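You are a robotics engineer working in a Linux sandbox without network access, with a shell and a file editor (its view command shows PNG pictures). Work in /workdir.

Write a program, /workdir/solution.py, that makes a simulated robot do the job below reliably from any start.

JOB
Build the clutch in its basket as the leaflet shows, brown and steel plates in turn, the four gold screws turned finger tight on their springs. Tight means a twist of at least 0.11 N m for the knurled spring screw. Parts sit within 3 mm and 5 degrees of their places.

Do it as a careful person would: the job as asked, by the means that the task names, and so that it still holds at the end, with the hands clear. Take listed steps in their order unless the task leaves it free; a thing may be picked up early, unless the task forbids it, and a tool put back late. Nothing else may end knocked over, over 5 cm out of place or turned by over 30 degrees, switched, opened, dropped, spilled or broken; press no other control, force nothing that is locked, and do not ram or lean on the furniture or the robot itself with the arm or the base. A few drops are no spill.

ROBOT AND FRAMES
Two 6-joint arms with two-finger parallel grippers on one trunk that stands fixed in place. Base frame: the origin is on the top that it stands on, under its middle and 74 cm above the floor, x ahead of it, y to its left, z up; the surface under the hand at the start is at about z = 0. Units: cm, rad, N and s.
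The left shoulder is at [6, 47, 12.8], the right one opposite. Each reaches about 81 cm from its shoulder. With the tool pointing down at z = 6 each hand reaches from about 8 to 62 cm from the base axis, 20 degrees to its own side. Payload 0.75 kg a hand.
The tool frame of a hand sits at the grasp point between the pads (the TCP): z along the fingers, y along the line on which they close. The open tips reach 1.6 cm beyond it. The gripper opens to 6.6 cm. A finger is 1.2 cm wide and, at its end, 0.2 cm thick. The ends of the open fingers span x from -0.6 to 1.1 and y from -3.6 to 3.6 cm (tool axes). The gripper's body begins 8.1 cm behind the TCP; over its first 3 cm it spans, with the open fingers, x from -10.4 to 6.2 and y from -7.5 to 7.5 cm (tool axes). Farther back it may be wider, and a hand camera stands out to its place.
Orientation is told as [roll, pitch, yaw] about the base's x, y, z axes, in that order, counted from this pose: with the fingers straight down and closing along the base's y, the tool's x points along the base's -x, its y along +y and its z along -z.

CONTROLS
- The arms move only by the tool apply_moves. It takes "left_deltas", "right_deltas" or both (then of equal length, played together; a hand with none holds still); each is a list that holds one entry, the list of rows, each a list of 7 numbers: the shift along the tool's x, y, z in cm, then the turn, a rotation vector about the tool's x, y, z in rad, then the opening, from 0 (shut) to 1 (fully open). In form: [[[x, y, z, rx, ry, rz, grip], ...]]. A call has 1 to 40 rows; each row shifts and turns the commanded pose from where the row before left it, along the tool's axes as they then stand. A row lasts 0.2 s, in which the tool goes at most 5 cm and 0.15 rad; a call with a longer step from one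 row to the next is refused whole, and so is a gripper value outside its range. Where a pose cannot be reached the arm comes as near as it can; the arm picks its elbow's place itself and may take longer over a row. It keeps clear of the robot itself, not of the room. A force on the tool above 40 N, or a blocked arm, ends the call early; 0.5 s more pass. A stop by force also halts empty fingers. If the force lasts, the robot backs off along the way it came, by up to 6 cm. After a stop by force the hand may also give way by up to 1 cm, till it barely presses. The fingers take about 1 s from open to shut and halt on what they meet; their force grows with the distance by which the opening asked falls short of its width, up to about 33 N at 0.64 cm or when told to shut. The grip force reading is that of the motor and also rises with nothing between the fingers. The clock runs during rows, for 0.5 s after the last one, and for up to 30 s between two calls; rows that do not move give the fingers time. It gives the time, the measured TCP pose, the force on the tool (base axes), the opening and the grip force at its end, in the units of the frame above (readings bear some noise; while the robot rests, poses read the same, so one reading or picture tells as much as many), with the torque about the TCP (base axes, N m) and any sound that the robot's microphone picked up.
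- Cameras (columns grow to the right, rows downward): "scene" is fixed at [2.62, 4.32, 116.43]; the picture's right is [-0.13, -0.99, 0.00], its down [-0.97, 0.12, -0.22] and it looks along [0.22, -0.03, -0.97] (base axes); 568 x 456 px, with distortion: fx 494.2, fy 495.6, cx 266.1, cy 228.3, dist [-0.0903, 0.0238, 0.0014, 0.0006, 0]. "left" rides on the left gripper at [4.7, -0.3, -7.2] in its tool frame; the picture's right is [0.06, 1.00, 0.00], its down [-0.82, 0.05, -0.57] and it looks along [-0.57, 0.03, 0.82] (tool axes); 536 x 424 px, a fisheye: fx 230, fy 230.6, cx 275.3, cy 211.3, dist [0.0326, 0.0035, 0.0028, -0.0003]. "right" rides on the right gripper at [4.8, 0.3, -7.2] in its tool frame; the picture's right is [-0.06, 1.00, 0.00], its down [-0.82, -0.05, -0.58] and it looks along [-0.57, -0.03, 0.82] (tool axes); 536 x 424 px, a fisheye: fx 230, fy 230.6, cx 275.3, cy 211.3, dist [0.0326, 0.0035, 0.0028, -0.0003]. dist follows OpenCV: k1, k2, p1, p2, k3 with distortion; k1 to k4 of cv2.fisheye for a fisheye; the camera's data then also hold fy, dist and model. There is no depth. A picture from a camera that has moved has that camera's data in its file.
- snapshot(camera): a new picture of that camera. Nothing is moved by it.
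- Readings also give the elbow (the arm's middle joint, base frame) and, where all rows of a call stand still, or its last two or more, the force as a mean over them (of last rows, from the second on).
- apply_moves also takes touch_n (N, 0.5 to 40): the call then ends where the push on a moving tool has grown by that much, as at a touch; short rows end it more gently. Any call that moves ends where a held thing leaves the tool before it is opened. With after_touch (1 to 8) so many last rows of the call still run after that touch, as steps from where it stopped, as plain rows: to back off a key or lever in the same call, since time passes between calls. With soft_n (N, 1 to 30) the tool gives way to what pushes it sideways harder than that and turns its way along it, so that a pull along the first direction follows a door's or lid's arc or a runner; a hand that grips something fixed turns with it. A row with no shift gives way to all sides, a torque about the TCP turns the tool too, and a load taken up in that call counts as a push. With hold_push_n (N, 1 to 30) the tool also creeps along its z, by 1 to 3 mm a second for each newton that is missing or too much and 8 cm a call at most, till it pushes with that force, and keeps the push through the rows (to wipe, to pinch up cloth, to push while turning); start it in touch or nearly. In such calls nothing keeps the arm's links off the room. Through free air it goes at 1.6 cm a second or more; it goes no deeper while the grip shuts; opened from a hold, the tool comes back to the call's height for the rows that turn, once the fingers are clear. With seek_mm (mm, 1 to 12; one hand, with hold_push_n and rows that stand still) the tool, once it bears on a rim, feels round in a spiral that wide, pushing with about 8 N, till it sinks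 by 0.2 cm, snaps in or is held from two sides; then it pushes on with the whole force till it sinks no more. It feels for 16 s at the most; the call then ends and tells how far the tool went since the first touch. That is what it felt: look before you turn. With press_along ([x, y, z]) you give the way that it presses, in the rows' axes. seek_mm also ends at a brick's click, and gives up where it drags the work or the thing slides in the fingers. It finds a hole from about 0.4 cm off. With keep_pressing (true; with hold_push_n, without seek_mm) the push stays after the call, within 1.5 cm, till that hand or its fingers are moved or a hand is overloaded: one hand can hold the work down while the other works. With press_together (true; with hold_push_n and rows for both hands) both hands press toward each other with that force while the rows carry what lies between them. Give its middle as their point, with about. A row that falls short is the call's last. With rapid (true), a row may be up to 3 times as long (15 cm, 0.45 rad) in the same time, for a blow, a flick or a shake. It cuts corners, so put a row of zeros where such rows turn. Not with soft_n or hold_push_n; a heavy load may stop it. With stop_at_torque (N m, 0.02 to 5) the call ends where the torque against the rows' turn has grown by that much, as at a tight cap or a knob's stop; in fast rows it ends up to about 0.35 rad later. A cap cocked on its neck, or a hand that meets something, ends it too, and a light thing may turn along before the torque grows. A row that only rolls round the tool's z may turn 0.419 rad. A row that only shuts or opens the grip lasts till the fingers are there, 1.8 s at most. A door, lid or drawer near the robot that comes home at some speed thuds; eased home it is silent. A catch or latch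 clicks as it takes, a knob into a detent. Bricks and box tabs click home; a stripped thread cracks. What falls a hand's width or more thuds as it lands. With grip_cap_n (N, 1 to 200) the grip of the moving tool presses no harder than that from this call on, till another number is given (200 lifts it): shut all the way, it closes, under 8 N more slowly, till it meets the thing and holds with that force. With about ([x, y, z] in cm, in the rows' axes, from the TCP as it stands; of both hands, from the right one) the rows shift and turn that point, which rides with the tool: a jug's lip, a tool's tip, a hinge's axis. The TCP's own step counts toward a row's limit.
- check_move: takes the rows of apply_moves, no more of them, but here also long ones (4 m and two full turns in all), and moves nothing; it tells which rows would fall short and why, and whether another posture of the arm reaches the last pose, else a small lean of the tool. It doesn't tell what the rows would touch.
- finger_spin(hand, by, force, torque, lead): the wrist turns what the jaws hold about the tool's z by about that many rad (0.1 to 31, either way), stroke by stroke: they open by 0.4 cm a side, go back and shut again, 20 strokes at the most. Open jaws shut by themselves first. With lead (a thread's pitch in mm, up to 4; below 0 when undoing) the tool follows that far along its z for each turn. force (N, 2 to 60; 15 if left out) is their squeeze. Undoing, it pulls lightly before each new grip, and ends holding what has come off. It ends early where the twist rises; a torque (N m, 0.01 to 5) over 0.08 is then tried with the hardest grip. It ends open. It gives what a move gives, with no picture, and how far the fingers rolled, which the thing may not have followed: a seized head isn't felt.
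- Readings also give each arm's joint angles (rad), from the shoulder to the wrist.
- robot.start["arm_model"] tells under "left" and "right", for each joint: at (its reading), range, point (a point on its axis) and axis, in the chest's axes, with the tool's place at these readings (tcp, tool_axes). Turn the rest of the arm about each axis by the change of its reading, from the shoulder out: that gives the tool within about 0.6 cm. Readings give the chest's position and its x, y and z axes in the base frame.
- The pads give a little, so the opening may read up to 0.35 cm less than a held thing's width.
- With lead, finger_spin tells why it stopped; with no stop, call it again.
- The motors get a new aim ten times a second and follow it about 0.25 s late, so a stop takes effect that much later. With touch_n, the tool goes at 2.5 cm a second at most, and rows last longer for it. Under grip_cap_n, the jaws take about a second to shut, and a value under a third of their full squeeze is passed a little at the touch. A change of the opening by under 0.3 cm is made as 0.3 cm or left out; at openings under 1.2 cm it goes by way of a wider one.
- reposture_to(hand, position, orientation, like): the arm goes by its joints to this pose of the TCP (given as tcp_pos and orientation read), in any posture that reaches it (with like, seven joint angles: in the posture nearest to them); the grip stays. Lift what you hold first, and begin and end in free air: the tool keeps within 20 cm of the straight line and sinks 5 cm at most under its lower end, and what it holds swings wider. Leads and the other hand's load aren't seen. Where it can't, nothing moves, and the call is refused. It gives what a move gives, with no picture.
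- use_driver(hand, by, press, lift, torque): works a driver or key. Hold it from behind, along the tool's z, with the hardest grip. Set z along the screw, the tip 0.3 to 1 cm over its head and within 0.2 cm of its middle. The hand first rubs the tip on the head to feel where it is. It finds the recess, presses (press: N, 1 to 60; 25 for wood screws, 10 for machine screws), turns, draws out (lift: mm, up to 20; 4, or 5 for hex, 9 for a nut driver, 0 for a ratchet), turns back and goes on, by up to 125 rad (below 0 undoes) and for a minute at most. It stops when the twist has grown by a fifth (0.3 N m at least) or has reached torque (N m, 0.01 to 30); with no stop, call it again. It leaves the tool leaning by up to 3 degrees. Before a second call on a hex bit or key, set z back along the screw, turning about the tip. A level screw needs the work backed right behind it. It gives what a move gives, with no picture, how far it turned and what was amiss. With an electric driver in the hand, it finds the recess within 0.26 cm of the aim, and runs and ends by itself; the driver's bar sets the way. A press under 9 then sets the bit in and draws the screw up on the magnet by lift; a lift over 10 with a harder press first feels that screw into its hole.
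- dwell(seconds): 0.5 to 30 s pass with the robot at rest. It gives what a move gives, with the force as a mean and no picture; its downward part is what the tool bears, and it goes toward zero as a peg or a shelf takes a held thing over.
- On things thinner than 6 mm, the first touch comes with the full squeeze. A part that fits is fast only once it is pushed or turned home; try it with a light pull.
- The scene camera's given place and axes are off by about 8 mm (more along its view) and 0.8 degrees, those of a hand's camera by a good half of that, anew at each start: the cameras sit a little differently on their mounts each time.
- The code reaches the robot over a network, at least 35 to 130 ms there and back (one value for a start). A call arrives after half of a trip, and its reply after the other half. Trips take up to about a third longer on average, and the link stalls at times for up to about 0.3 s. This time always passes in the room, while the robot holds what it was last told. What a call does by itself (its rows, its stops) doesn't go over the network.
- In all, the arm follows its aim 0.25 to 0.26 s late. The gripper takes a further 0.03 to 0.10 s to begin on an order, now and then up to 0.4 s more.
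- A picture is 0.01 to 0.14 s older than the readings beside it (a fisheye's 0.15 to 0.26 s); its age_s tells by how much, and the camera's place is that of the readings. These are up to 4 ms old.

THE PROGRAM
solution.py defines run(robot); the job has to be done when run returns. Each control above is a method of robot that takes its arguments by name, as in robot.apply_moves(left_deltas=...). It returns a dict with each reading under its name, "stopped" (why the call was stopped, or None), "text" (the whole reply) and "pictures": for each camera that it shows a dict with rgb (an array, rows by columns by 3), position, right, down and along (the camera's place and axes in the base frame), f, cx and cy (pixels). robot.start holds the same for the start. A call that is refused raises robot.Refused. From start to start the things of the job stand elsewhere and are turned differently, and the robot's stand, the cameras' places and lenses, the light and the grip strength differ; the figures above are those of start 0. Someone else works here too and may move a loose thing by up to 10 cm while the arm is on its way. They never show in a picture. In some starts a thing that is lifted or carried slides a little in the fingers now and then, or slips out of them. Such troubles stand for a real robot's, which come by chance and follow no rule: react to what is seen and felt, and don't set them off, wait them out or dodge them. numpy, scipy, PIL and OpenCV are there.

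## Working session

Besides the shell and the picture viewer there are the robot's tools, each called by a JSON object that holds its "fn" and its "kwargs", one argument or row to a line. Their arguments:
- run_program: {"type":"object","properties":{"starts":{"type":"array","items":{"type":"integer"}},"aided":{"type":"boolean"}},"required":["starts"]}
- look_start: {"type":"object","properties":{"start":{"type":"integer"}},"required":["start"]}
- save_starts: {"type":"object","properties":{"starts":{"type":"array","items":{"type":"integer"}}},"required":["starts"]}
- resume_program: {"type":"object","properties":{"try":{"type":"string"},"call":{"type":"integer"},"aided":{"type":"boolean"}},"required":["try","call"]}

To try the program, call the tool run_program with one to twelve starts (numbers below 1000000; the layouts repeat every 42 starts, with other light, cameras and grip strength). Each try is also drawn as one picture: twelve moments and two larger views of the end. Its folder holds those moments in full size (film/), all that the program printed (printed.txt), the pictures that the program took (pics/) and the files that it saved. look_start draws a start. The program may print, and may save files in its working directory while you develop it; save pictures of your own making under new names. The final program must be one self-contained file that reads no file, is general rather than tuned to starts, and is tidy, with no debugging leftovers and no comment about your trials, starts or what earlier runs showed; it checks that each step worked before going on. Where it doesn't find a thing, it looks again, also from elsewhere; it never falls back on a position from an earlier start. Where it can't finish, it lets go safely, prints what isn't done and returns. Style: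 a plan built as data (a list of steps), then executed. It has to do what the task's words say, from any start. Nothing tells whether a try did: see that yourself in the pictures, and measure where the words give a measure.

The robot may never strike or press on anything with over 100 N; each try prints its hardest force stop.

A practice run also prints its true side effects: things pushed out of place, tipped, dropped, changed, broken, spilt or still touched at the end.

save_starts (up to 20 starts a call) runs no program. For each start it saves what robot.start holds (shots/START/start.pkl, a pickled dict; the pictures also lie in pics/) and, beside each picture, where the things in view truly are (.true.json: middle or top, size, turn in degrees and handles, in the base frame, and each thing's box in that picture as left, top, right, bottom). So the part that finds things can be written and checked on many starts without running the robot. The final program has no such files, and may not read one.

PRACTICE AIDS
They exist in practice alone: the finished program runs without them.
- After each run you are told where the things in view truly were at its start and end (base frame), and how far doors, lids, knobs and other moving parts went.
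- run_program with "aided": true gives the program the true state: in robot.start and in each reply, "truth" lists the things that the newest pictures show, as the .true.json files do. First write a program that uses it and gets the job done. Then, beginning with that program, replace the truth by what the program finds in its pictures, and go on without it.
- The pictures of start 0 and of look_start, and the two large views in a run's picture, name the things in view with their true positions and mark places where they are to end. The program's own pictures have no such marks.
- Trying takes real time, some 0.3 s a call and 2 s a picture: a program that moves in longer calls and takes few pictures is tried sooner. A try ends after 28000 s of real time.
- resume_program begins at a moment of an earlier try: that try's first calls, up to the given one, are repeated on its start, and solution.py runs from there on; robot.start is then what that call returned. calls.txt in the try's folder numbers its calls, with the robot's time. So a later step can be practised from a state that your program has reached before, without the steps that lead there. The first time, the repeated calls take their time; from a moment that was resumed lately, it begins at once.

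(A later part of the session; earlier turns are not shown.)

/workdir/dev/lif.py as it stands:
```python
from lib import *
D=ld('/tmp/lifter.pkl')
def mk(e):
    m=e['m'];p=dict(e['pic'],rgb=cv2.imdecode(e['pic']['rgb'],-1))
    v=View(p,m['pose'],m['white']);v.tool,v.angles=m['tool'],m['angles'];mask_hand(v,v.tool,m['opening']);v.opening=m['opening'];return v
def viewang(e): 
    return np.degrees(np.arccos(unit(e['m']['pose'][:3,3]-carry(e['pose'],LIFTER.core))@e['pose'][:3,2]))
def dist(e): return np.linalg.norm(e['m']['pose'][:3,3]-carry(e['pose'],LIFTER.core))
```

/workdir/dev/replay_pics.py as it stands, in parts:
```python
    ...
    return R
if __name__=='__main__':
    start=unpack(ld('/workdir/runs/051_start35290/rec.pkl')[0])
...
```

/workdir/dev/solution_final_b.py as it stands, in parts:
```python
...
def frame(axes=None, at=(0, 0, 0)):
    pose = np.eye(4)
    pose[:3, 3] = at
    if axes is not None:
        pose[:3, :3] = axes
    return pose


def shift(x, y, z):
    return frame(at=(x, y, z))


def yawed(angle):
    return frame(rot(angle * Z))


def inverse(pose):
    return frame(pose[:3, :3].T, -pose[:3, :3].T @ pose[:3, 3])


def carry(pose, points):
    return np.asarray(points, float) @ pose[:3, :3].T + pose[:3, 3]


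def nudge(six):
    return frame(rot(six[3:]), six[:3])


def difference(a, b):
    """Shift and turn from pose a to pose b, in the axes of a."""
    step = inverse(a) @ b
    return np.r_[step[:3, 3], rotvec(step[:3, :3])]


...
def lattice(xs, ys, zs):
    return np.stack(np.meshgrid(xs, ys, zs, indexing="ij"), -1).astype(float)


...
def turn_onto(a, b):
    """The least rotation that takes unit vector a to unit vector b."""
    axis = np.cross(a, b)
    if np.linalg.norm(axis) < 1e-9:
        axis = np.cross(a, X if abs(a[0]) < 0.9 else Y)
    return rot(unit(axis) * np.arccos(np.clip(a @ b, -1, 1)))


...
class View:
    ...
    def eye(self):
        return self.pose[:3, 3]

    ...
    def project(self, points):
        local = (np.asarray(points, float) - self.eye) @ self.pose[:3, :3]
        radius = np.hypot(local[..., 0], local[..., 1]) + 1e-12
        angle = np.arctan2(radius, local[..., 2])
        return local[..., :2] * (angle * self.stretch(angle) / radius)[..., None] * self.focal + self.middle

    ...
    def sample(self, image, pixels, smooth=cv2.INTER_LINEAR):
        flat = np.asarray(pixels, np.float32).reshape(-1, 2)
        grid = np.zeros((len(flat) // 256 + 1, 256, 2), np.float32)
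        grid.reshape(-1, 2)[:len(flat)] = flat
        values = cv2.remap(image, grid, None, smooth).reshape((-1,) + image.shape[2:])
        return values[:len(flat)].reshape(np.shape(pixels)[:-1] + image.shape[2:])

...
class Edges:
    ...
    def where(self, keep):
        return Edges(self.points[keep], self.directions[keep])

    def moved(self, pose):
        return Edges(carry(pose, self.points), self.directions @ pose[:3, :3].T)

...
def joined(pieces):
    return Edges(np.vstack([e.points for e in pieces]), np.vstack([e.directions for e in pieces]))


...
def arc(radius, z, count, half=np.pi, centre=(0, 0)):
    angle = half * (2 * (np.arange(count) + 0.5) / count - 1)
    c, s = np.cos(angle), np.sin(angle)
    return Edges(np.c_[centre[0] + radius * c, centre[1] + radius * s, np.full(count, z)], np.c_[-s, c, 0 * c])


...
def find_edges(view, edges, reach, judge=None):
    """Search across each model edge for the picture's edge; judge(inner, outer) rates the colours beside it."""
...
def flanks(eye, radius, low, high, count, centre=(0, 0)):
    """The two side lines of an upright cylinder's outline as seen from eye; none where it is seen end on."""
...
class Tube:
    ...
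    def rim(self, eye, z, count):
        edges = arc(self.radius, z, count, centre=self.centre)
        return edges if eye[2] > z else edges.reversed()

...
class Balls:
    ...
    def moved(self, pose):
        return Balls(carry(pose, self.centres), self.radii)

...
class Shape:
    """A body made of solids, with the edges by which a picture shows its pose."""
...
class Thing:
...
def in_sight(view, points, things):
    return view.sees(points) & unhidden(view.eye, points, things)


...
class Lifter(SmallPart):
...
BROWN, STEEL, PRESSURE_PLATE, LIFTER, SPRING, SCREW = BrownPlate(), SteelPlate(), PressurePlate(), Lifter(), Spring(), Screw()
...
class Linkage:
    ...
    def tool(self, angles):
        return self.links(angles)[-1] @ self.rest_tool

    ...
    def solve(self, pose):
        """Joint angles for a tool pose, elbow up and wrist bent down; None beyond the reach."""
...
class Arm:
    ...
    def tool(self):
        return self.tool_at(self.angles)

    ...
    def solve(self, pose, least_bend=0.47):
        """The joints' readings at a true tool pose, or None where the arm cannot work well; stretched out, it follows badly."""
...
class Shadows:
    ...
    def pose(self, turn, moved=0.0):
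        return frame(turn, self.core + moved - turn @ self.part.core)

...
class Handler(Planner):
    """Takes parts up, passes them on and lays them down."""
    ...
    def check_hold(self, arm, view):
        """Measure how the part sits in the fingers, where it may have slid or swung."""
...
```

View /workdir/dev/a.png

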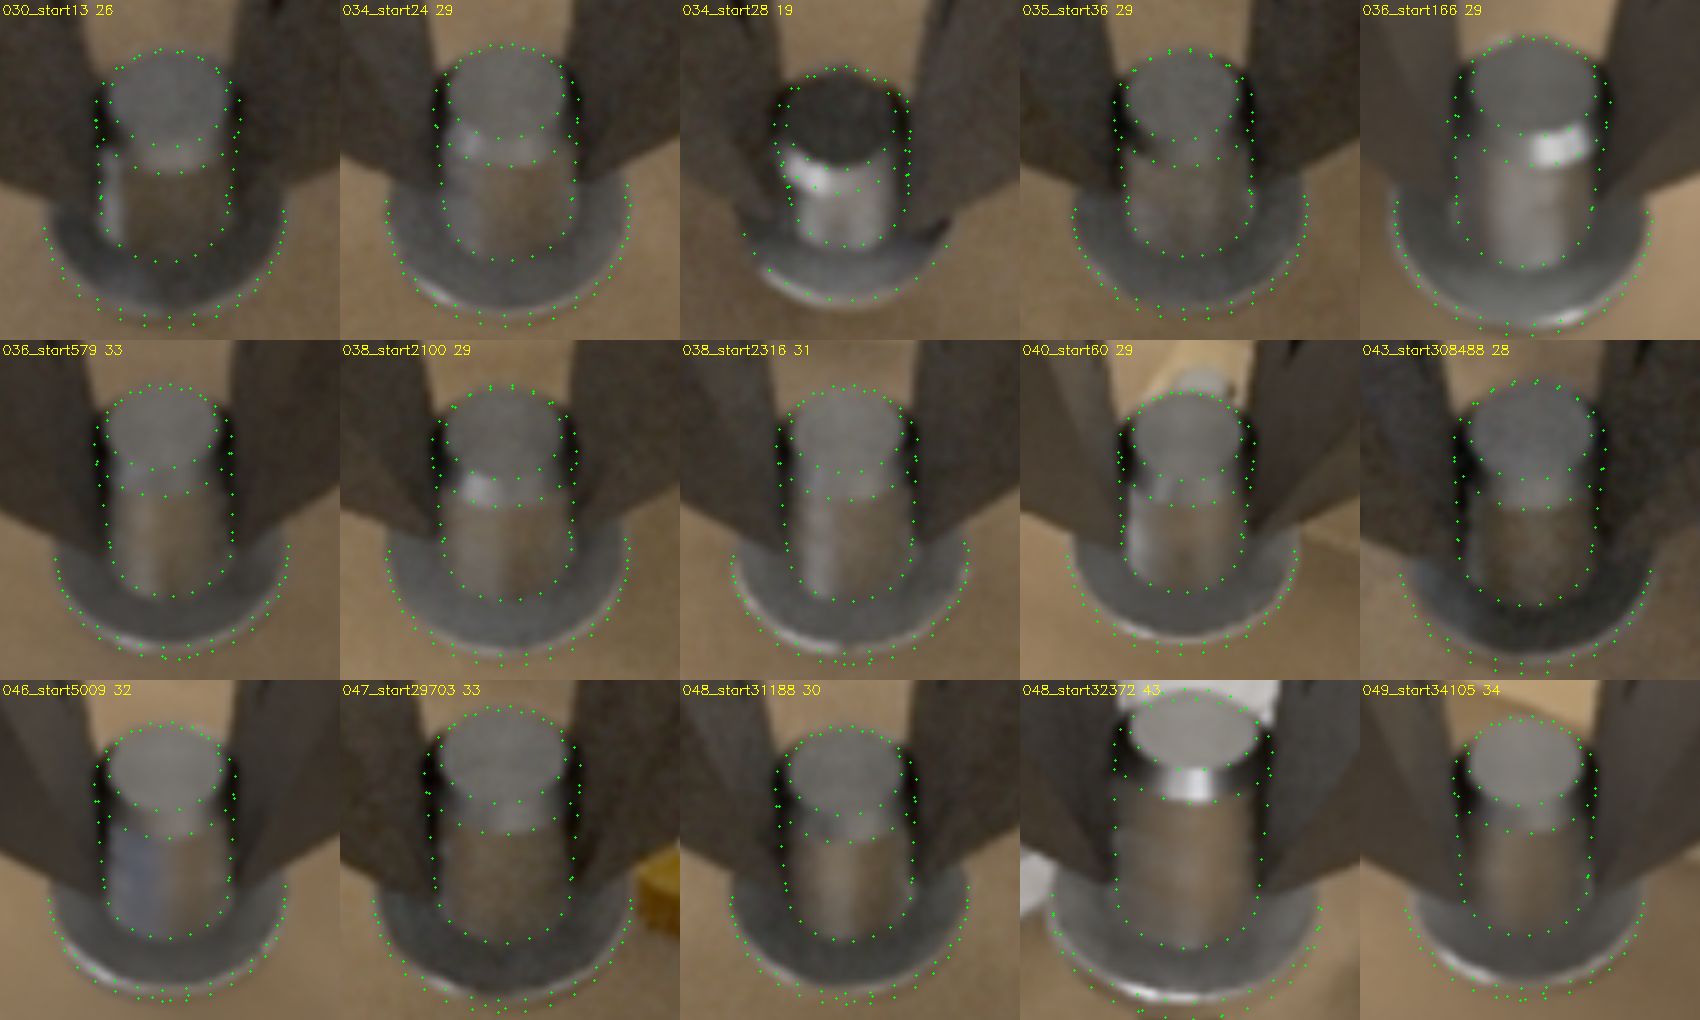

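```bash
cd /workdir/dev; cat > t55.py <<'E'
from lif import *
from itertools import groupby
import sys
SEQ=[]
for run,g in groupby(D,key=lambda e:e['run']):
    H=[e for e in g if e['held']]
    e=H[0]
    if not(e['truth'] and e['truth'][1]['tilt']<=2): continue
    seq=[]
    for e in H:
        z=(inverse(e['m']['clutch'])@e['pose'])[2,3] if 'clutch' in e['m'] else 20
        if z<5.7 or e['m']['side']!=H[0]['m']['side'] or (seq and e['i']!=seq[-1]['i']+1) : break
        if seq and len(seq)>2 and z>6.6 and (inverse(seq[-1]['m']['clutch'])@seq[-1]['pose'])[2,3]<6.5: break
        seq.append(e)
    SEQ.append(seq)
for s in SEQ:
    for e in s: e['v']=mk(e)
class A: pass
def sw(held,ref):
    a,b=held[:3,2],ref[:3,2];return np.degrees(np.arctan2(a[0],-a[2])-np.arctan2(b[0],-b[2]))
def evaluate(name,verbose=False):
    rows=[];first=[];sup=[]
    for s in SEQ:
        arm=A();arm.load=Thing(LIFTER,np.eye(4));arm.held=arm.grasped=s[0]['m']['held'];ref=inverse(s[0]['m']['tool']);out=[];tips=[]
        g=sw(arm.held,ref)
        for e in s:
            arm.tool=e['m']['tool'];arm.opening=e['m']['opening']
            try: Handler.check_hold(None,arm,e['v'])
            except Trouble: out.append(np.nan);tips.append(np.full(3,np.nan));continue
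            out.append(sw(arm.held,ref));tips.append(arm.held[:3,3]*10)
        tips=np.array(tips)
        rows.append((s[0]['run'],g,out,tips))
        if verbose: print(s[0]['run'],'%.1f'%g,np.round(out,1),'tipx',np.round(tips[:,0]-tips[0,0],1),'z',np.round(tips[:,2]-tips[0,2],1))
    f=np.array([r[2][0] for r in rows]);l=np.concatenate([r[2][1:] for r in rows]);g=np.array([r[1] for r in rows])
    dx=np.concatenate([r[3][1:,0]-r[3][0,0] for r in rows])
    print(f"{name}: grasp {g.mean():+.1f}±{g.std():.1f} first {np.nanmean(f):+.1f}±{np.nanstd(f):.1f} later {np.nanmean(l):+.1f}±{np.nanstd(l):.1f} >2.2: {np.mean(np.abs(l)>2.2):.2f} nan {np.isnan(l).sum()} tip dx {np.nanmean(dx):+.2f}±{np.nanstd(dx):.2f}",flush=True)
    return rows
if __name__=='__main__':
    print(len(SEQ),sum(map(len,SEQ)))
    evaluate('base')
    def edges(self,eye):
        tip=arc(0.457,3.42,16)
        return [(self.stem.edges(eye,12)+self.flange.rim(eye,self.flange.high if eye[2]>1.6 else self.flange.low,32)+self.pin.edges(eye,20)+tip,None)]
    Lifter.edges=edges
    evaluate('one rim',True)
E
time python t55.py
```

```text
61 338
base: grasp -0.3±0.5 first +1.5±1.5 later +2.0±1.9 >2.2: 0.51 nan 0 tip dx -0.19±1.32
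030_start13 -0.4 [ 3.4  3.5 -1.5  2.1  2.5  1.8] tipx [ 0.  -0.1  1.5  0.4  0.2  0.3] z [ 0.  -0.1  0.8  0.2  0.5  1. ]
030_start16 -0.7 [-0.   0.1 -1.7  3.8  4.1  4.3  3.6 -0.6] tipx [ 0.   0.2  0.8 -2.3 -2.3 -2.4 -2.4  0.4] z [ 0.  -0.5  0.5  0.5  0.   0.   0.7  0.5]
030_start18 -0.4 [ 2.2 -2.7  0.4  0.8  3.5] tipx [ 0.   3.3  1.5  1.2 -0.4] z [ 0.  -0.7 -1.  -0.7 -0.6]
030_start3 -1.2 [-0.9  0.5  1.3  2.3  2.8  3.4] tipx [ 0.  -1.  -1.5 -2.4 -2.5 -2.8] z [0.  0.2 0.4 0.9 0.6 0.4]
034_start24 -0.3 [-0.4 -0.3 -0.4 -0.3 -0.2  0.6  1.2 -0.1] tipx [ 0.   0.1  0.3  0.4  0.1 -0.1 -0.5  0.4] z [ 0.  -0.8 -0.8 -1.2 -1.  -1.  -1.1 -1.3]
034_start25 -0.9 [2.2 2.1 2.6 2.6] tipx [ 0.  -0.   0.2  0.2] z [ 0.   0.1 -1.3 -1.3]
034_start26 -0.1 [0.4 2.7 3.9 3.6] tipx [ 0.  -1.6 -1.8 -1.7] z [ 0.   0.4 -0.7 -0.5]
034_start27 -1.2 [-0.4 -0.5 -0.5 -0.1] tipx [0.  0.5 0.6 0.6] z [ 0.  -1.  -1.7 -2. ]
034_start28 -0.5 [ 1.6  2.1  0.2 -0.8 -0.1  0.6 -1.2 -0.4] tipx [ 0.  -0.1  0.8  1.4  0.7  1.   1.9  1.2] z [0.  0.  0.7 0.6 1.1 0.9 1.3 1.6]
034_start31 0.1 [-0.3 -1.   2.8  3.4  2.8  3.   3.2  3. ] tipx [ 0.   0.6 -1.7 -1.8 -1.5 -1.7 -1.5 -1.8] z [ 0.  -0.5 -0.3 -0.6 -0.7 -0.3 -1.  -0.3]
035_start32 0.4 [-0.3  0.   4.2 -0.   0.3] tipx [ 0.   0.2 -2.7  0.  -0.1] z [ 0.  -1.1  1.1 -0.4 -0.4]
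035_start34 -0.6 [0.8 4.  4.  3.5 4.  4.2 4.2 3.7] tipx [ 0.  -1.5 -1.7 -1.6 -1.8 -1.7 -1.7 -1.8] z [0.  1.3 1.7 2.1 2.  1.4 1.5 2.2]
035_start36 -0.5 [-0.  -1.5 -0.5 -0.2 -0.4  0.3 -0.7 -0.1] tipx [0.  1.1 0.6 0.4 0.5 0.2 0.5 0.4] z [ 0.  -0.6 -0.8 -0.6 -0.5 -1.  -0.4 -0.6]
035_start38 0.5 [2.4 0.4 0.5] tipx [0.  1.4 1.4] z [ 0.  -0.9 -1.4]
035_start39 -0.2 [-0.6 -0.1  3.   3.   3.8  3.   3.2] tipx [ 0.  -0.2 -2.  -2.  -2.3 -1.9 -2. ] z [ 0.  -0.2 -0.4 -0.2 -0.7 -0.6 -0.5]
035_start41 -0.4 [-0.1  1.1  1.7  1.   1.1] tipx [ 0.  -0.8 -1.4 -1.6 -1.4] z [0.  0.2 0.9 2.  1.5]
036_start166 -0.0 [-0.5  2.3  2.9] tipx [ 0.  -2.2 -2.5] z [0.  1.2 1.1]
036_start221 -0.2 [ 2.5 -1.8  3.   3.  -1.6  2.7  2.  -1. ] tipx [ 0.   2.7  0.1 -0.   3.   0.1  0.5  2.7] z [ 0.  -0.6 -1.1 -0.8 -1.4 -0.7 -0.6 -1.5]
036_start301 -0.1 [-0.5  2.3  2.3] tipx [ 0.  -2.1 -2.1] z [0.  0.9 0.9]
036_start462 -0.0 [ 1.4 -1.   1.1  2.6] tipx [ 0.   1.2  0.3 -0.8] z [ 0.   0.2 -0.2  0.3]
036_start579 -0.6 [ 1.7 -1.3  2.9  3.4  3.2  3.8  3.2  3.4] tipx [ 0.   1.8 -0.3 -0.5 -0.5 -0.8 -0.5 -0.7] z [ 0.   0.1 -0.5 -0.8 -0.4 -0.6 -0.4 -0.3]
037_start1224 -0.8 [-1.7  4.4 -2.8  3.6  4.9  5.  -0.7  3.5] tipx [ 0.  -3.4  1.3 -2.6 -3.4 -3.4  0.1 -2.8] z [ 0.   0.1 -1.6 -1.  -0.9 -0.5 -1.6 -0.6]
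037_start1589 0.1 [-0.   0.7  0.3  0.3  0.5  3.4  3.9] tipx [ 0.   0.1 -0.3 -0.1 -0.3 -2.6 -3. ] z [ 0.  -0.9  0.4  0.1  0.2  1.4  1.6]
037_start1740 -0.7 [-0.3  4.7  4.6  5.5  5.1  4.3  4.5 -0.5] tipx [ 0.  -3.  -3.2 -3.6 -3.3 -3.3 -3.1  0.1] z [ 0.  -0.1  0.9  0.8  0.3  1.4  0.7  0.2]
038_start2100 0.1 [ 0.1 -0.4  0.3  1.3  3.4  0.3 -0.2  4.4] tipx [ 0.   0.8  0.3  0.  -1.9  0.6  1.3 -1.9] z [ 0.  -0.9 -0.6 -1.3  0.1 -1.5 -2.2 -1.3]
038_start2143 0.0 [ 2.8 -2.2  3.7  4.8] tipx [ 0.   3.6  0.2 -0.2] z [ 0.  -1.3 -1.6 -2.2]
038_start2186 -0.7 [3.7 3.6 5.  4.7 4.5 4.5 4.5 4.8] tipx [ 0.  -0.1 -0.4 -0.5 -0.4 -0.3 -0.3 -0.5] z [ 0.  -0.2 -0.8 -0.5 -0.4 -0.4 -0.7 -0.4]
038_start2273 -0.5 [ 2.8  3.   3.6  2.7 -0.3 -1.1 -1.1  0. ] tipx [ 0.  -0.1 -0.1  0.5  2.5  3.4  3.7  2.6] z [ 0.   0.1 -0.8 -1.  -1.4 -1.6 -2.1 -1.2]
038_start2316 -0.7 [-0.4  4.   3.6] tipx [ 0.  -3.3 -3.3] z [0.  1.4 1.8]
038_start2359 -0.4 [0.3 0.7 4.1] tipx [ 0.  -0.5 -2.7] z [0.  0.8 0.8]
040_start174571 -0.6 [-1.2  3.2  2.8  2.6] tipx [ 0.  -2.6 -2.2 -2.4] z [ 0.   0.4 -0.2  0.6]
040_start45 -0.9 [-0.   0.4 -0.3 -0.4 -0.1] tipx [0.  0.2 0.7 0.7 0.7] z [ 0.  -1.  -1.1 -0.9 -1.2]
040_start60 -0.0 [ 0.5 -2.  -1.4  2.5] tipx [ 0.   1.3  0.9 -1.5] z [0.  0.  0.1 0.4]
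040_start61 -0.4 [-0.9  3.4  2.9  3.2  1.4] tipx [ 0.  -2.8 -2.5 -2.6 -1.6] z [0.  1.1 0.5 0.6 0.6]
040_start70 0.2 [-1.3  2.6 -1.5  0.5  0.3  0.1  1.2 -1.3] tipx [ 0.  -2.2  0.2 -1.3 -1.1 -0.8 -1.6  0.3] z [ 0.  -0.7  0.1  0.4  0.4  0.1  0.3 -0.2]
040_start81 -0.2 [-0.6 -0.7  4.2  4.2] tipx [ 0.   0.2 -2.3 -2.3] z [ 0.  -0.2 -1.  -1.2]
043_start308488 -0.1 [-0.5 -0.7 -0.6 -0.1 -0.4  0.4] tipx [0.  0.4 0.5 0.4 0.4 0.3] z [ 0.  -0.8 -1.  -1.4 -1.  -1.6]
043_start68310 -0.2 [0.2 3.8 3.8] tipx [ 0.  -2.7 -2.8] z [0.  1.3 1.4]
046_start5001 -0.9 [-0.7 -0.3  2.9  3.6] tipx [ 0.   0.1 -2.2 -2.3] z [ 0.  -0.8  0.2 -0.4]
046_start5004 -0.4 [-0.4  4.   4.4  1.2  4.4  3.8] tipx [ 0.  -2.8 -3.2 -1.6 -3.1 -3. ] z [0.  0.6 0.9 1.4 0.7 1.4]
046_start5009 0.0 [-0.9  0.4  3.   3.2  3.3  2.9  3.1  2.8] tipx [ 0.  -1.5 -2.6 -2.6 -2.6 -2.5 -2.6 -2.6] z [0.  1.  0.8 0.4 0.4 0.6 0.7 0.9]
046_start5011 -0.4 [ 0.3  1.  -0.8] tipx [0.  0.1 1.3] z [ 0.  -1.5 -1.7]
046_start5017 0.1 [ 1.8  2.6 -0.4 -0.4] tipx [ 0.  -0.1  1.6  1.6] z [ 0.  -0.7 -0.7 -0.8]
046_start5019 -0.1 [0.3 2.6 4.4 1.1 0.6 1.8] tipx [ 0.  -2.2 -2.9 -0.1  0.1 -0.1] z [ 0.   1.6  1.4 -0.3 -0.4 -1. ]
047_start29703 -0.7 [ 0.7 -0.5  2.3 -0.6  1.   2.7  1.3] tipx [ 0.   1.1 -1.   0.9  0.1 -1.3  0.1] z [ 0.  -0.9  0.1 -0.5 -0.6  0.2 -0.8]
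047_start30002 -0.1 [-0.4  3.6 -0.5  0.4 -0.2  1.1 -1.2 -0.1] tipx [ 0.  -2.5  0.2  0.   0.3 -0.3  0.7  0.1] z [ 0.   0.6 -0.3 -0.6 -0.6 -0.7 -0.6 -0.5]
047_start30299 1.0 [0.3 0.5 0.7 0.6] tipx [ 0.   0.1 -0.2 -0.1] z [ 0.  -0.2 -0.  -0. ]
047_start30598 -1.0 [-0.8 -1.8  3.8 -1.6 -1.4 -1.4 -1.3 -0.6] tipx [ 0.   0.9 -2.4  0.8  1.   1.1  1.   0.3] z [ 0.  -0.7 -0.7 -0.6 -1.3 -1.6 -1.4 -0.7]
047_start30893 -1.4 [-0.7  0.1  3. ] tipx [ 0.  -0.3 -1.9] z [ 0.   0.  -0.4]
048_start31188 -0.1 [3.3 2.1 3.8 3.5] tipx [ 0.   0.7 -0.1 -0.1] z [ 0.  -0.2 -0.6 -0.1]
048_start31483 0.5 [0.5 3.6 1.7 1.1 0.9] tipx [ 0.  -2.3 -0.4 -0.   0.2] z [ 0.   1.3 -0.3 -0.5 -0.8]
048_start31778 0.2 [ 2.1 -0.3] tipx [0. 3.] z [ 0.  -0.3]
048_start32077 -0.1 [-3.4 -0.1 -0.5  0. ] tipx [ 0.  -1.6 -1.6 -1.9] z [ 0.  -0.7 -0.2 -0.2]
048_start32372 1.5 [-0.7 -0.4 -0.2 -0.2  3.4  2.2  0.7  1.4] tipx [ 0.   0.8  0.9  0.9 -1.3 -1.   0.8  0.7] z [ 0.  -1.5 -1.9 -1.8 -1.2 -0.7 -2.4 -3. ]
048_start32668 -0.9 [-1.  -0.2  2.9 -2.4  3.5  3.4] tipx [ 0.   0.2 -2.   1.4 -1.9 -2. ] z [ 0.   0.2  0.9  0.5 -0.   0.4]
049_start32964 0.6 [ 3.3 -2.5  0.5  0.9] tipx [0.  3.9 1.9 1.8] z [ 0.  -1.3 -0.7 -1.2]
049_start33260 0.1 [ 0.7 -4.1  0.4  3.   2.9  3. ] tipx [ 0.   2.9  0.1 -2.3 -2.5 -2.3] z [ 0.  -0.8  0.2  2.2  2.7  2.3]
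049_start33557 0.2 [-0.2  0.3  3.   0.6  2.9  3.3] tipx [ 0.  -0.  -1.4 -0.3 -1.3 -1.4] z [ 0.  -0.6 -1.5 -0.3 -1.4 -1.6]
049_start33810 -0.0 [1.3 0.6 3.4 3.8] tipx [ 0.   0.7 -1.3 -1.5] z [ 0.  -0.6  0.2 -0. ]
049_start34105 -0.3 [-0.   3.2  4.1] tipx [ 0.  -2.6 -3.1] z [0.  1.2 1.1]
049_start34400 -0.4 [ 0.8 -4.3  1.4  0.8  2.9  2.7] tipx [ 0.   0.4 -1.7 -1.3 -2.1 -2. ] z [0.  2.3 2.2 1.9 1.5 1.6]
one rim: grasp -0.3±0.5 first +0.4±1.4 later +1.6±2.0 >2.2: 0.49 nan 0 tip dx -0.59±1.58
real	0m42.846s
user	0m41.011s
sys	0m1.161s
```

```bash
cd /workdir/dev; cat > t56.py <<'E'
from t55 import *
def upright(e):
    v=e['v'];pose=e['pose'];top=carry(pose,3.42*Z)
    up=frame(turn_onto(pose[:3,2],Z)@pose[:3,:3],top)@shift(0,0,-3.42)
    l=carry(inverse(up),v.eye);up=up@yawed(np.arctan2(l[1],l[0]))
    return up
tiles=[];tl=[]
for s in SEQ:
    up=upright(s[0]);held=inverse(s[0]['m']['tool'])@up
    if not 27<viewang(s[0])<36: continue
    g=lattice(np.arange(-.2,1.7,.008),np.arange(-1.4,1.4,.008),[1.65])[:,:,0]
    v=s[0]['v'];im=v.sample(v.rgb,v.project(carry(up,g)),cv2.INTER_CUBIC);tiles.append(im)
    e=s[-1];v=e['v'];im=v.sample(v.rgb,v.project(carry(v.tool@held,g)),cv2.INTER_CUBIC);tl.append(im)
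def show(im,gain=1.6):
    im=(255*np.clip(im[:,:,::-1]/255*gain,0,1)**.8).astype(np.uint8).copy()
    for r in (.58,1.11):
        for a in np.linspace(-1.6,1.6,21): cv2.circle(im,(int((r*np.sin(a)+1.4)/.008),int((r*np.cos(a)+.2)/.008)),1,(0,255,0),-1)
    return im
rows=[[np.mean(tiles,0)]+tiles[1:20:5],[np.mean(tl,0)]+tl[1:20:5],tiles[20:45:5],tl[20:45:5]]
cv2.imwrite('a.png',np.vstack([np.hstack([show(t) for t in r]) for r in rows]))
E
python t56.py
```

```text
(no output)
```

View /workdir/dev/a.png

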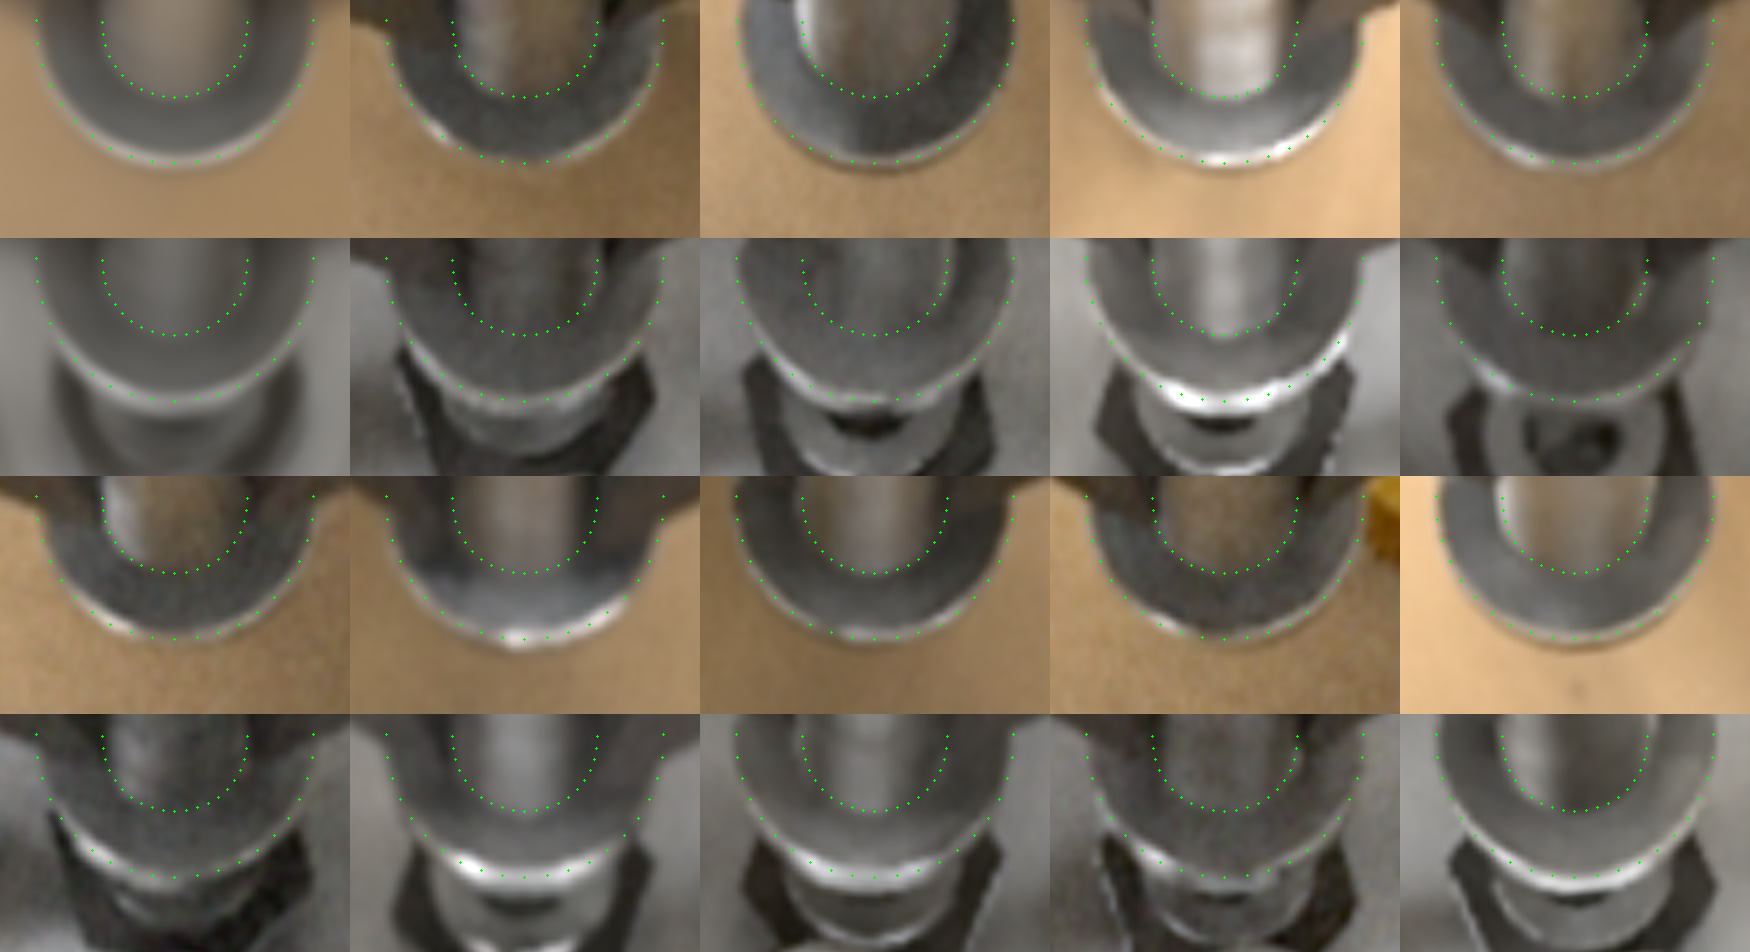

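```bash
cd /workdir/dev; cat > t57.py <<'E'
from t55 import *
names='r_stem z_low z_high r_fl r_pin z_ch r_tip z_top'.split()
th=np.array([.36,1.5,1.71,1.1,.57,3.22,.457,3.4])
def model(th,eye):
    stem,fl,pin=Tube(th[0],0,th[1]),Tube(th[3],th[1],th[2]),Tube(th[4],th[2],th[5])
    return [stem.edges(eye,16),fl.rim(eye,th[2],48),fl.rim(eye,th[1],48),pin.rim(eye,th[5],24),pin.rim(eye,th[2],24),flanks(eye,th[4],th[2],th[5],6),arc(th[6],th[7],24)]
def solids(th): return Shape(Tube(th[0],0,th[1]),Tube(th[3],th[1],th[2]),Tube(th[4],th[2],th[5]),Tube(th[6],th[5],th[7]))
def upright(e):
    pose=e['pose'];top=carry(pose,3.42*Z)
    return frame(turn_onto(pose[:3,2],Z)@pose[:3,:3],top)@shift(0,0,-3.4)
items=[]
for s in SEQ:
    up=upright(s[0]);items.append([s[0]['v'],up,up,[.15,.15,.15,.01,.01,.01]])
    held=inverse(s[0]['m']['tool'])@up
    v=s[1]['v'];items.append([v,v.tool@held,v.tool@held,[.15,.15,.15,.012,.012,.01]])
for e in D:
    if e['sup']>.6 and viewang(e)>50 and dist(e)<12:
        for k in range(4): items.append([mk(e),e['pose'],e['pose'],[.15,.15,.15,.1,.1,.01]])
print(len(items))
for it,reach in enumerate((2,1.5,1.5,1.5,1.2,1.2)):
    N=np.diag(1/np.square([.05,.1,.1,.005,.05,.1,.05,.003]));b=-N@(th-[.36,1.5,1.71,1.1,.57,3.22,.457,3.4]);back=[];res=[[] for _ in range(7)]
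    for item in items:
        v,pose,prior,sig=item;eye=carry(inverse(pose),v.eye)
        G=model(th,eye);E=joined(G);gid=np.concatenate([np.full(len(g),k) for k,g in enumerate(G)])
        keep=in_sight(v,carry(pose,E.points),[Thing(solids(th),pose)])
        seen,out,trust=find_edges(v,E.where(keep).moved(pose),reach)
        def f(th,p): 
            P=joined(model(th,eye)).points
            return ((v.project(carry(p,P[keep]))-seen)*out).sum(1) if len(P)==len(keep) else None
        r=f(th,pose);Jp=np.stack([(f(th,pose@nudge(s))-r)/1e-4 for s in 1e-4*np.eye(6)],1)
        Jt=np.stack([(f(th+s,pose)-r)/1e-4 for s in 1e-4*np.eye(8)],1)
        w=trust/(1+(r/.6)**2)/.6**2;S=np.diag(1/np.square(sig));off=difference(prior,pose)
        A_=Jp.T@(Jp*w[:,None])+S;B=Jp.T@(Jt*w[:,None]);gp=Jp.T@(w*r)+S@off
        Ai=np.linalg.inv(A_);N+=Jt.T@(Jt*w[:,None])-B.T@Ai@B;b+=-(Jt.T@(w*r))+B.T@Ai@gp;back.append((Ai,B,gp))
        for k in range(7): res[k]+=[(x,t) for x,t in zip(r[gid[keep]==k],trust[gid[keep]==k])]
    d=np.linalg.solve(N,b);th=th+d
    for item,(Ai,B,gp) in zip(items,back): item[1]=item[1]@nudge(-Ai@(gp+B@d))
    print(dict(zip(names,np.round(th,3).tolist())),' '.join(f"{np.mean([(abs(x)<.9)&(t>.25) for x,t in R]):.2f}" for R in res))
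E
time python t57.py
```

```text
182
{'r_stem': 0.362, 'z_low': 1.471, 'z_high': 1.691, 'r_fl': 1.093, 'r_pin': 0.584, 'z_ch': 3.218, 'r_tip': 0.459, 'z_top': 3.394} 0.52 0.68 0.48 0.62 0.46 0.62 0.86
{'r_stem': 0.363, 'z_low': 1.448, 'z_high': 1.682, 'r_fl': 1.089, 'r_pin': 0.593, 'z_ch': 3.218, 'r_tip': 0.46, 'z_top': 3.391} 0.57 0.81 0.56 0.75 0.58 0.69 0.88
{'r_stem': 0.364, 'z_low': 1.431, 'z_high': 1.678, 'r_fl': 1.087, 'r_pin': 0.599, 'z_ch': 3.22, 'r_tip': 0.46, 'z_top': 3.389} 0.59 0.84 0.64 0.80 0.67 0.70 0.88
{'r_stem': 0.363, 'z_low': 1.422, 'z_high': 1.676, 'r_fl': 1.084, 'r_pin': 0.602, 'z_ch': 3.222, 'r_tip': 0.46, 'z_top': 3.389} 0.59 0.86 0.69 0.83 0.70 0.71 0.88
{'r_stem': 0.361, 'z_low': 1.418, 'z_high': 1.676, 'r_fl': 1.082, 'r_pin': 0.603, 'z_ch': 3.224, 'r_tip': 0.459, 'z_top': 3.39} 0.61 0.87 0.73 0.84 0.73 0.71 0.89
{'r_stem': 0.36, 'z_low': 1.416, 'z_high': 1.675, 'r_fl': 1.081, 'r_pin': 0.604, 'z_ch': 3.225, 'r_tip': 0.459, 'z_top': 3.39} 0.59 0.87 0.74 0.85 0.74 0.71 0.89
real	0m16.864s
user	0m14.580s
sys	0m2.049s
```

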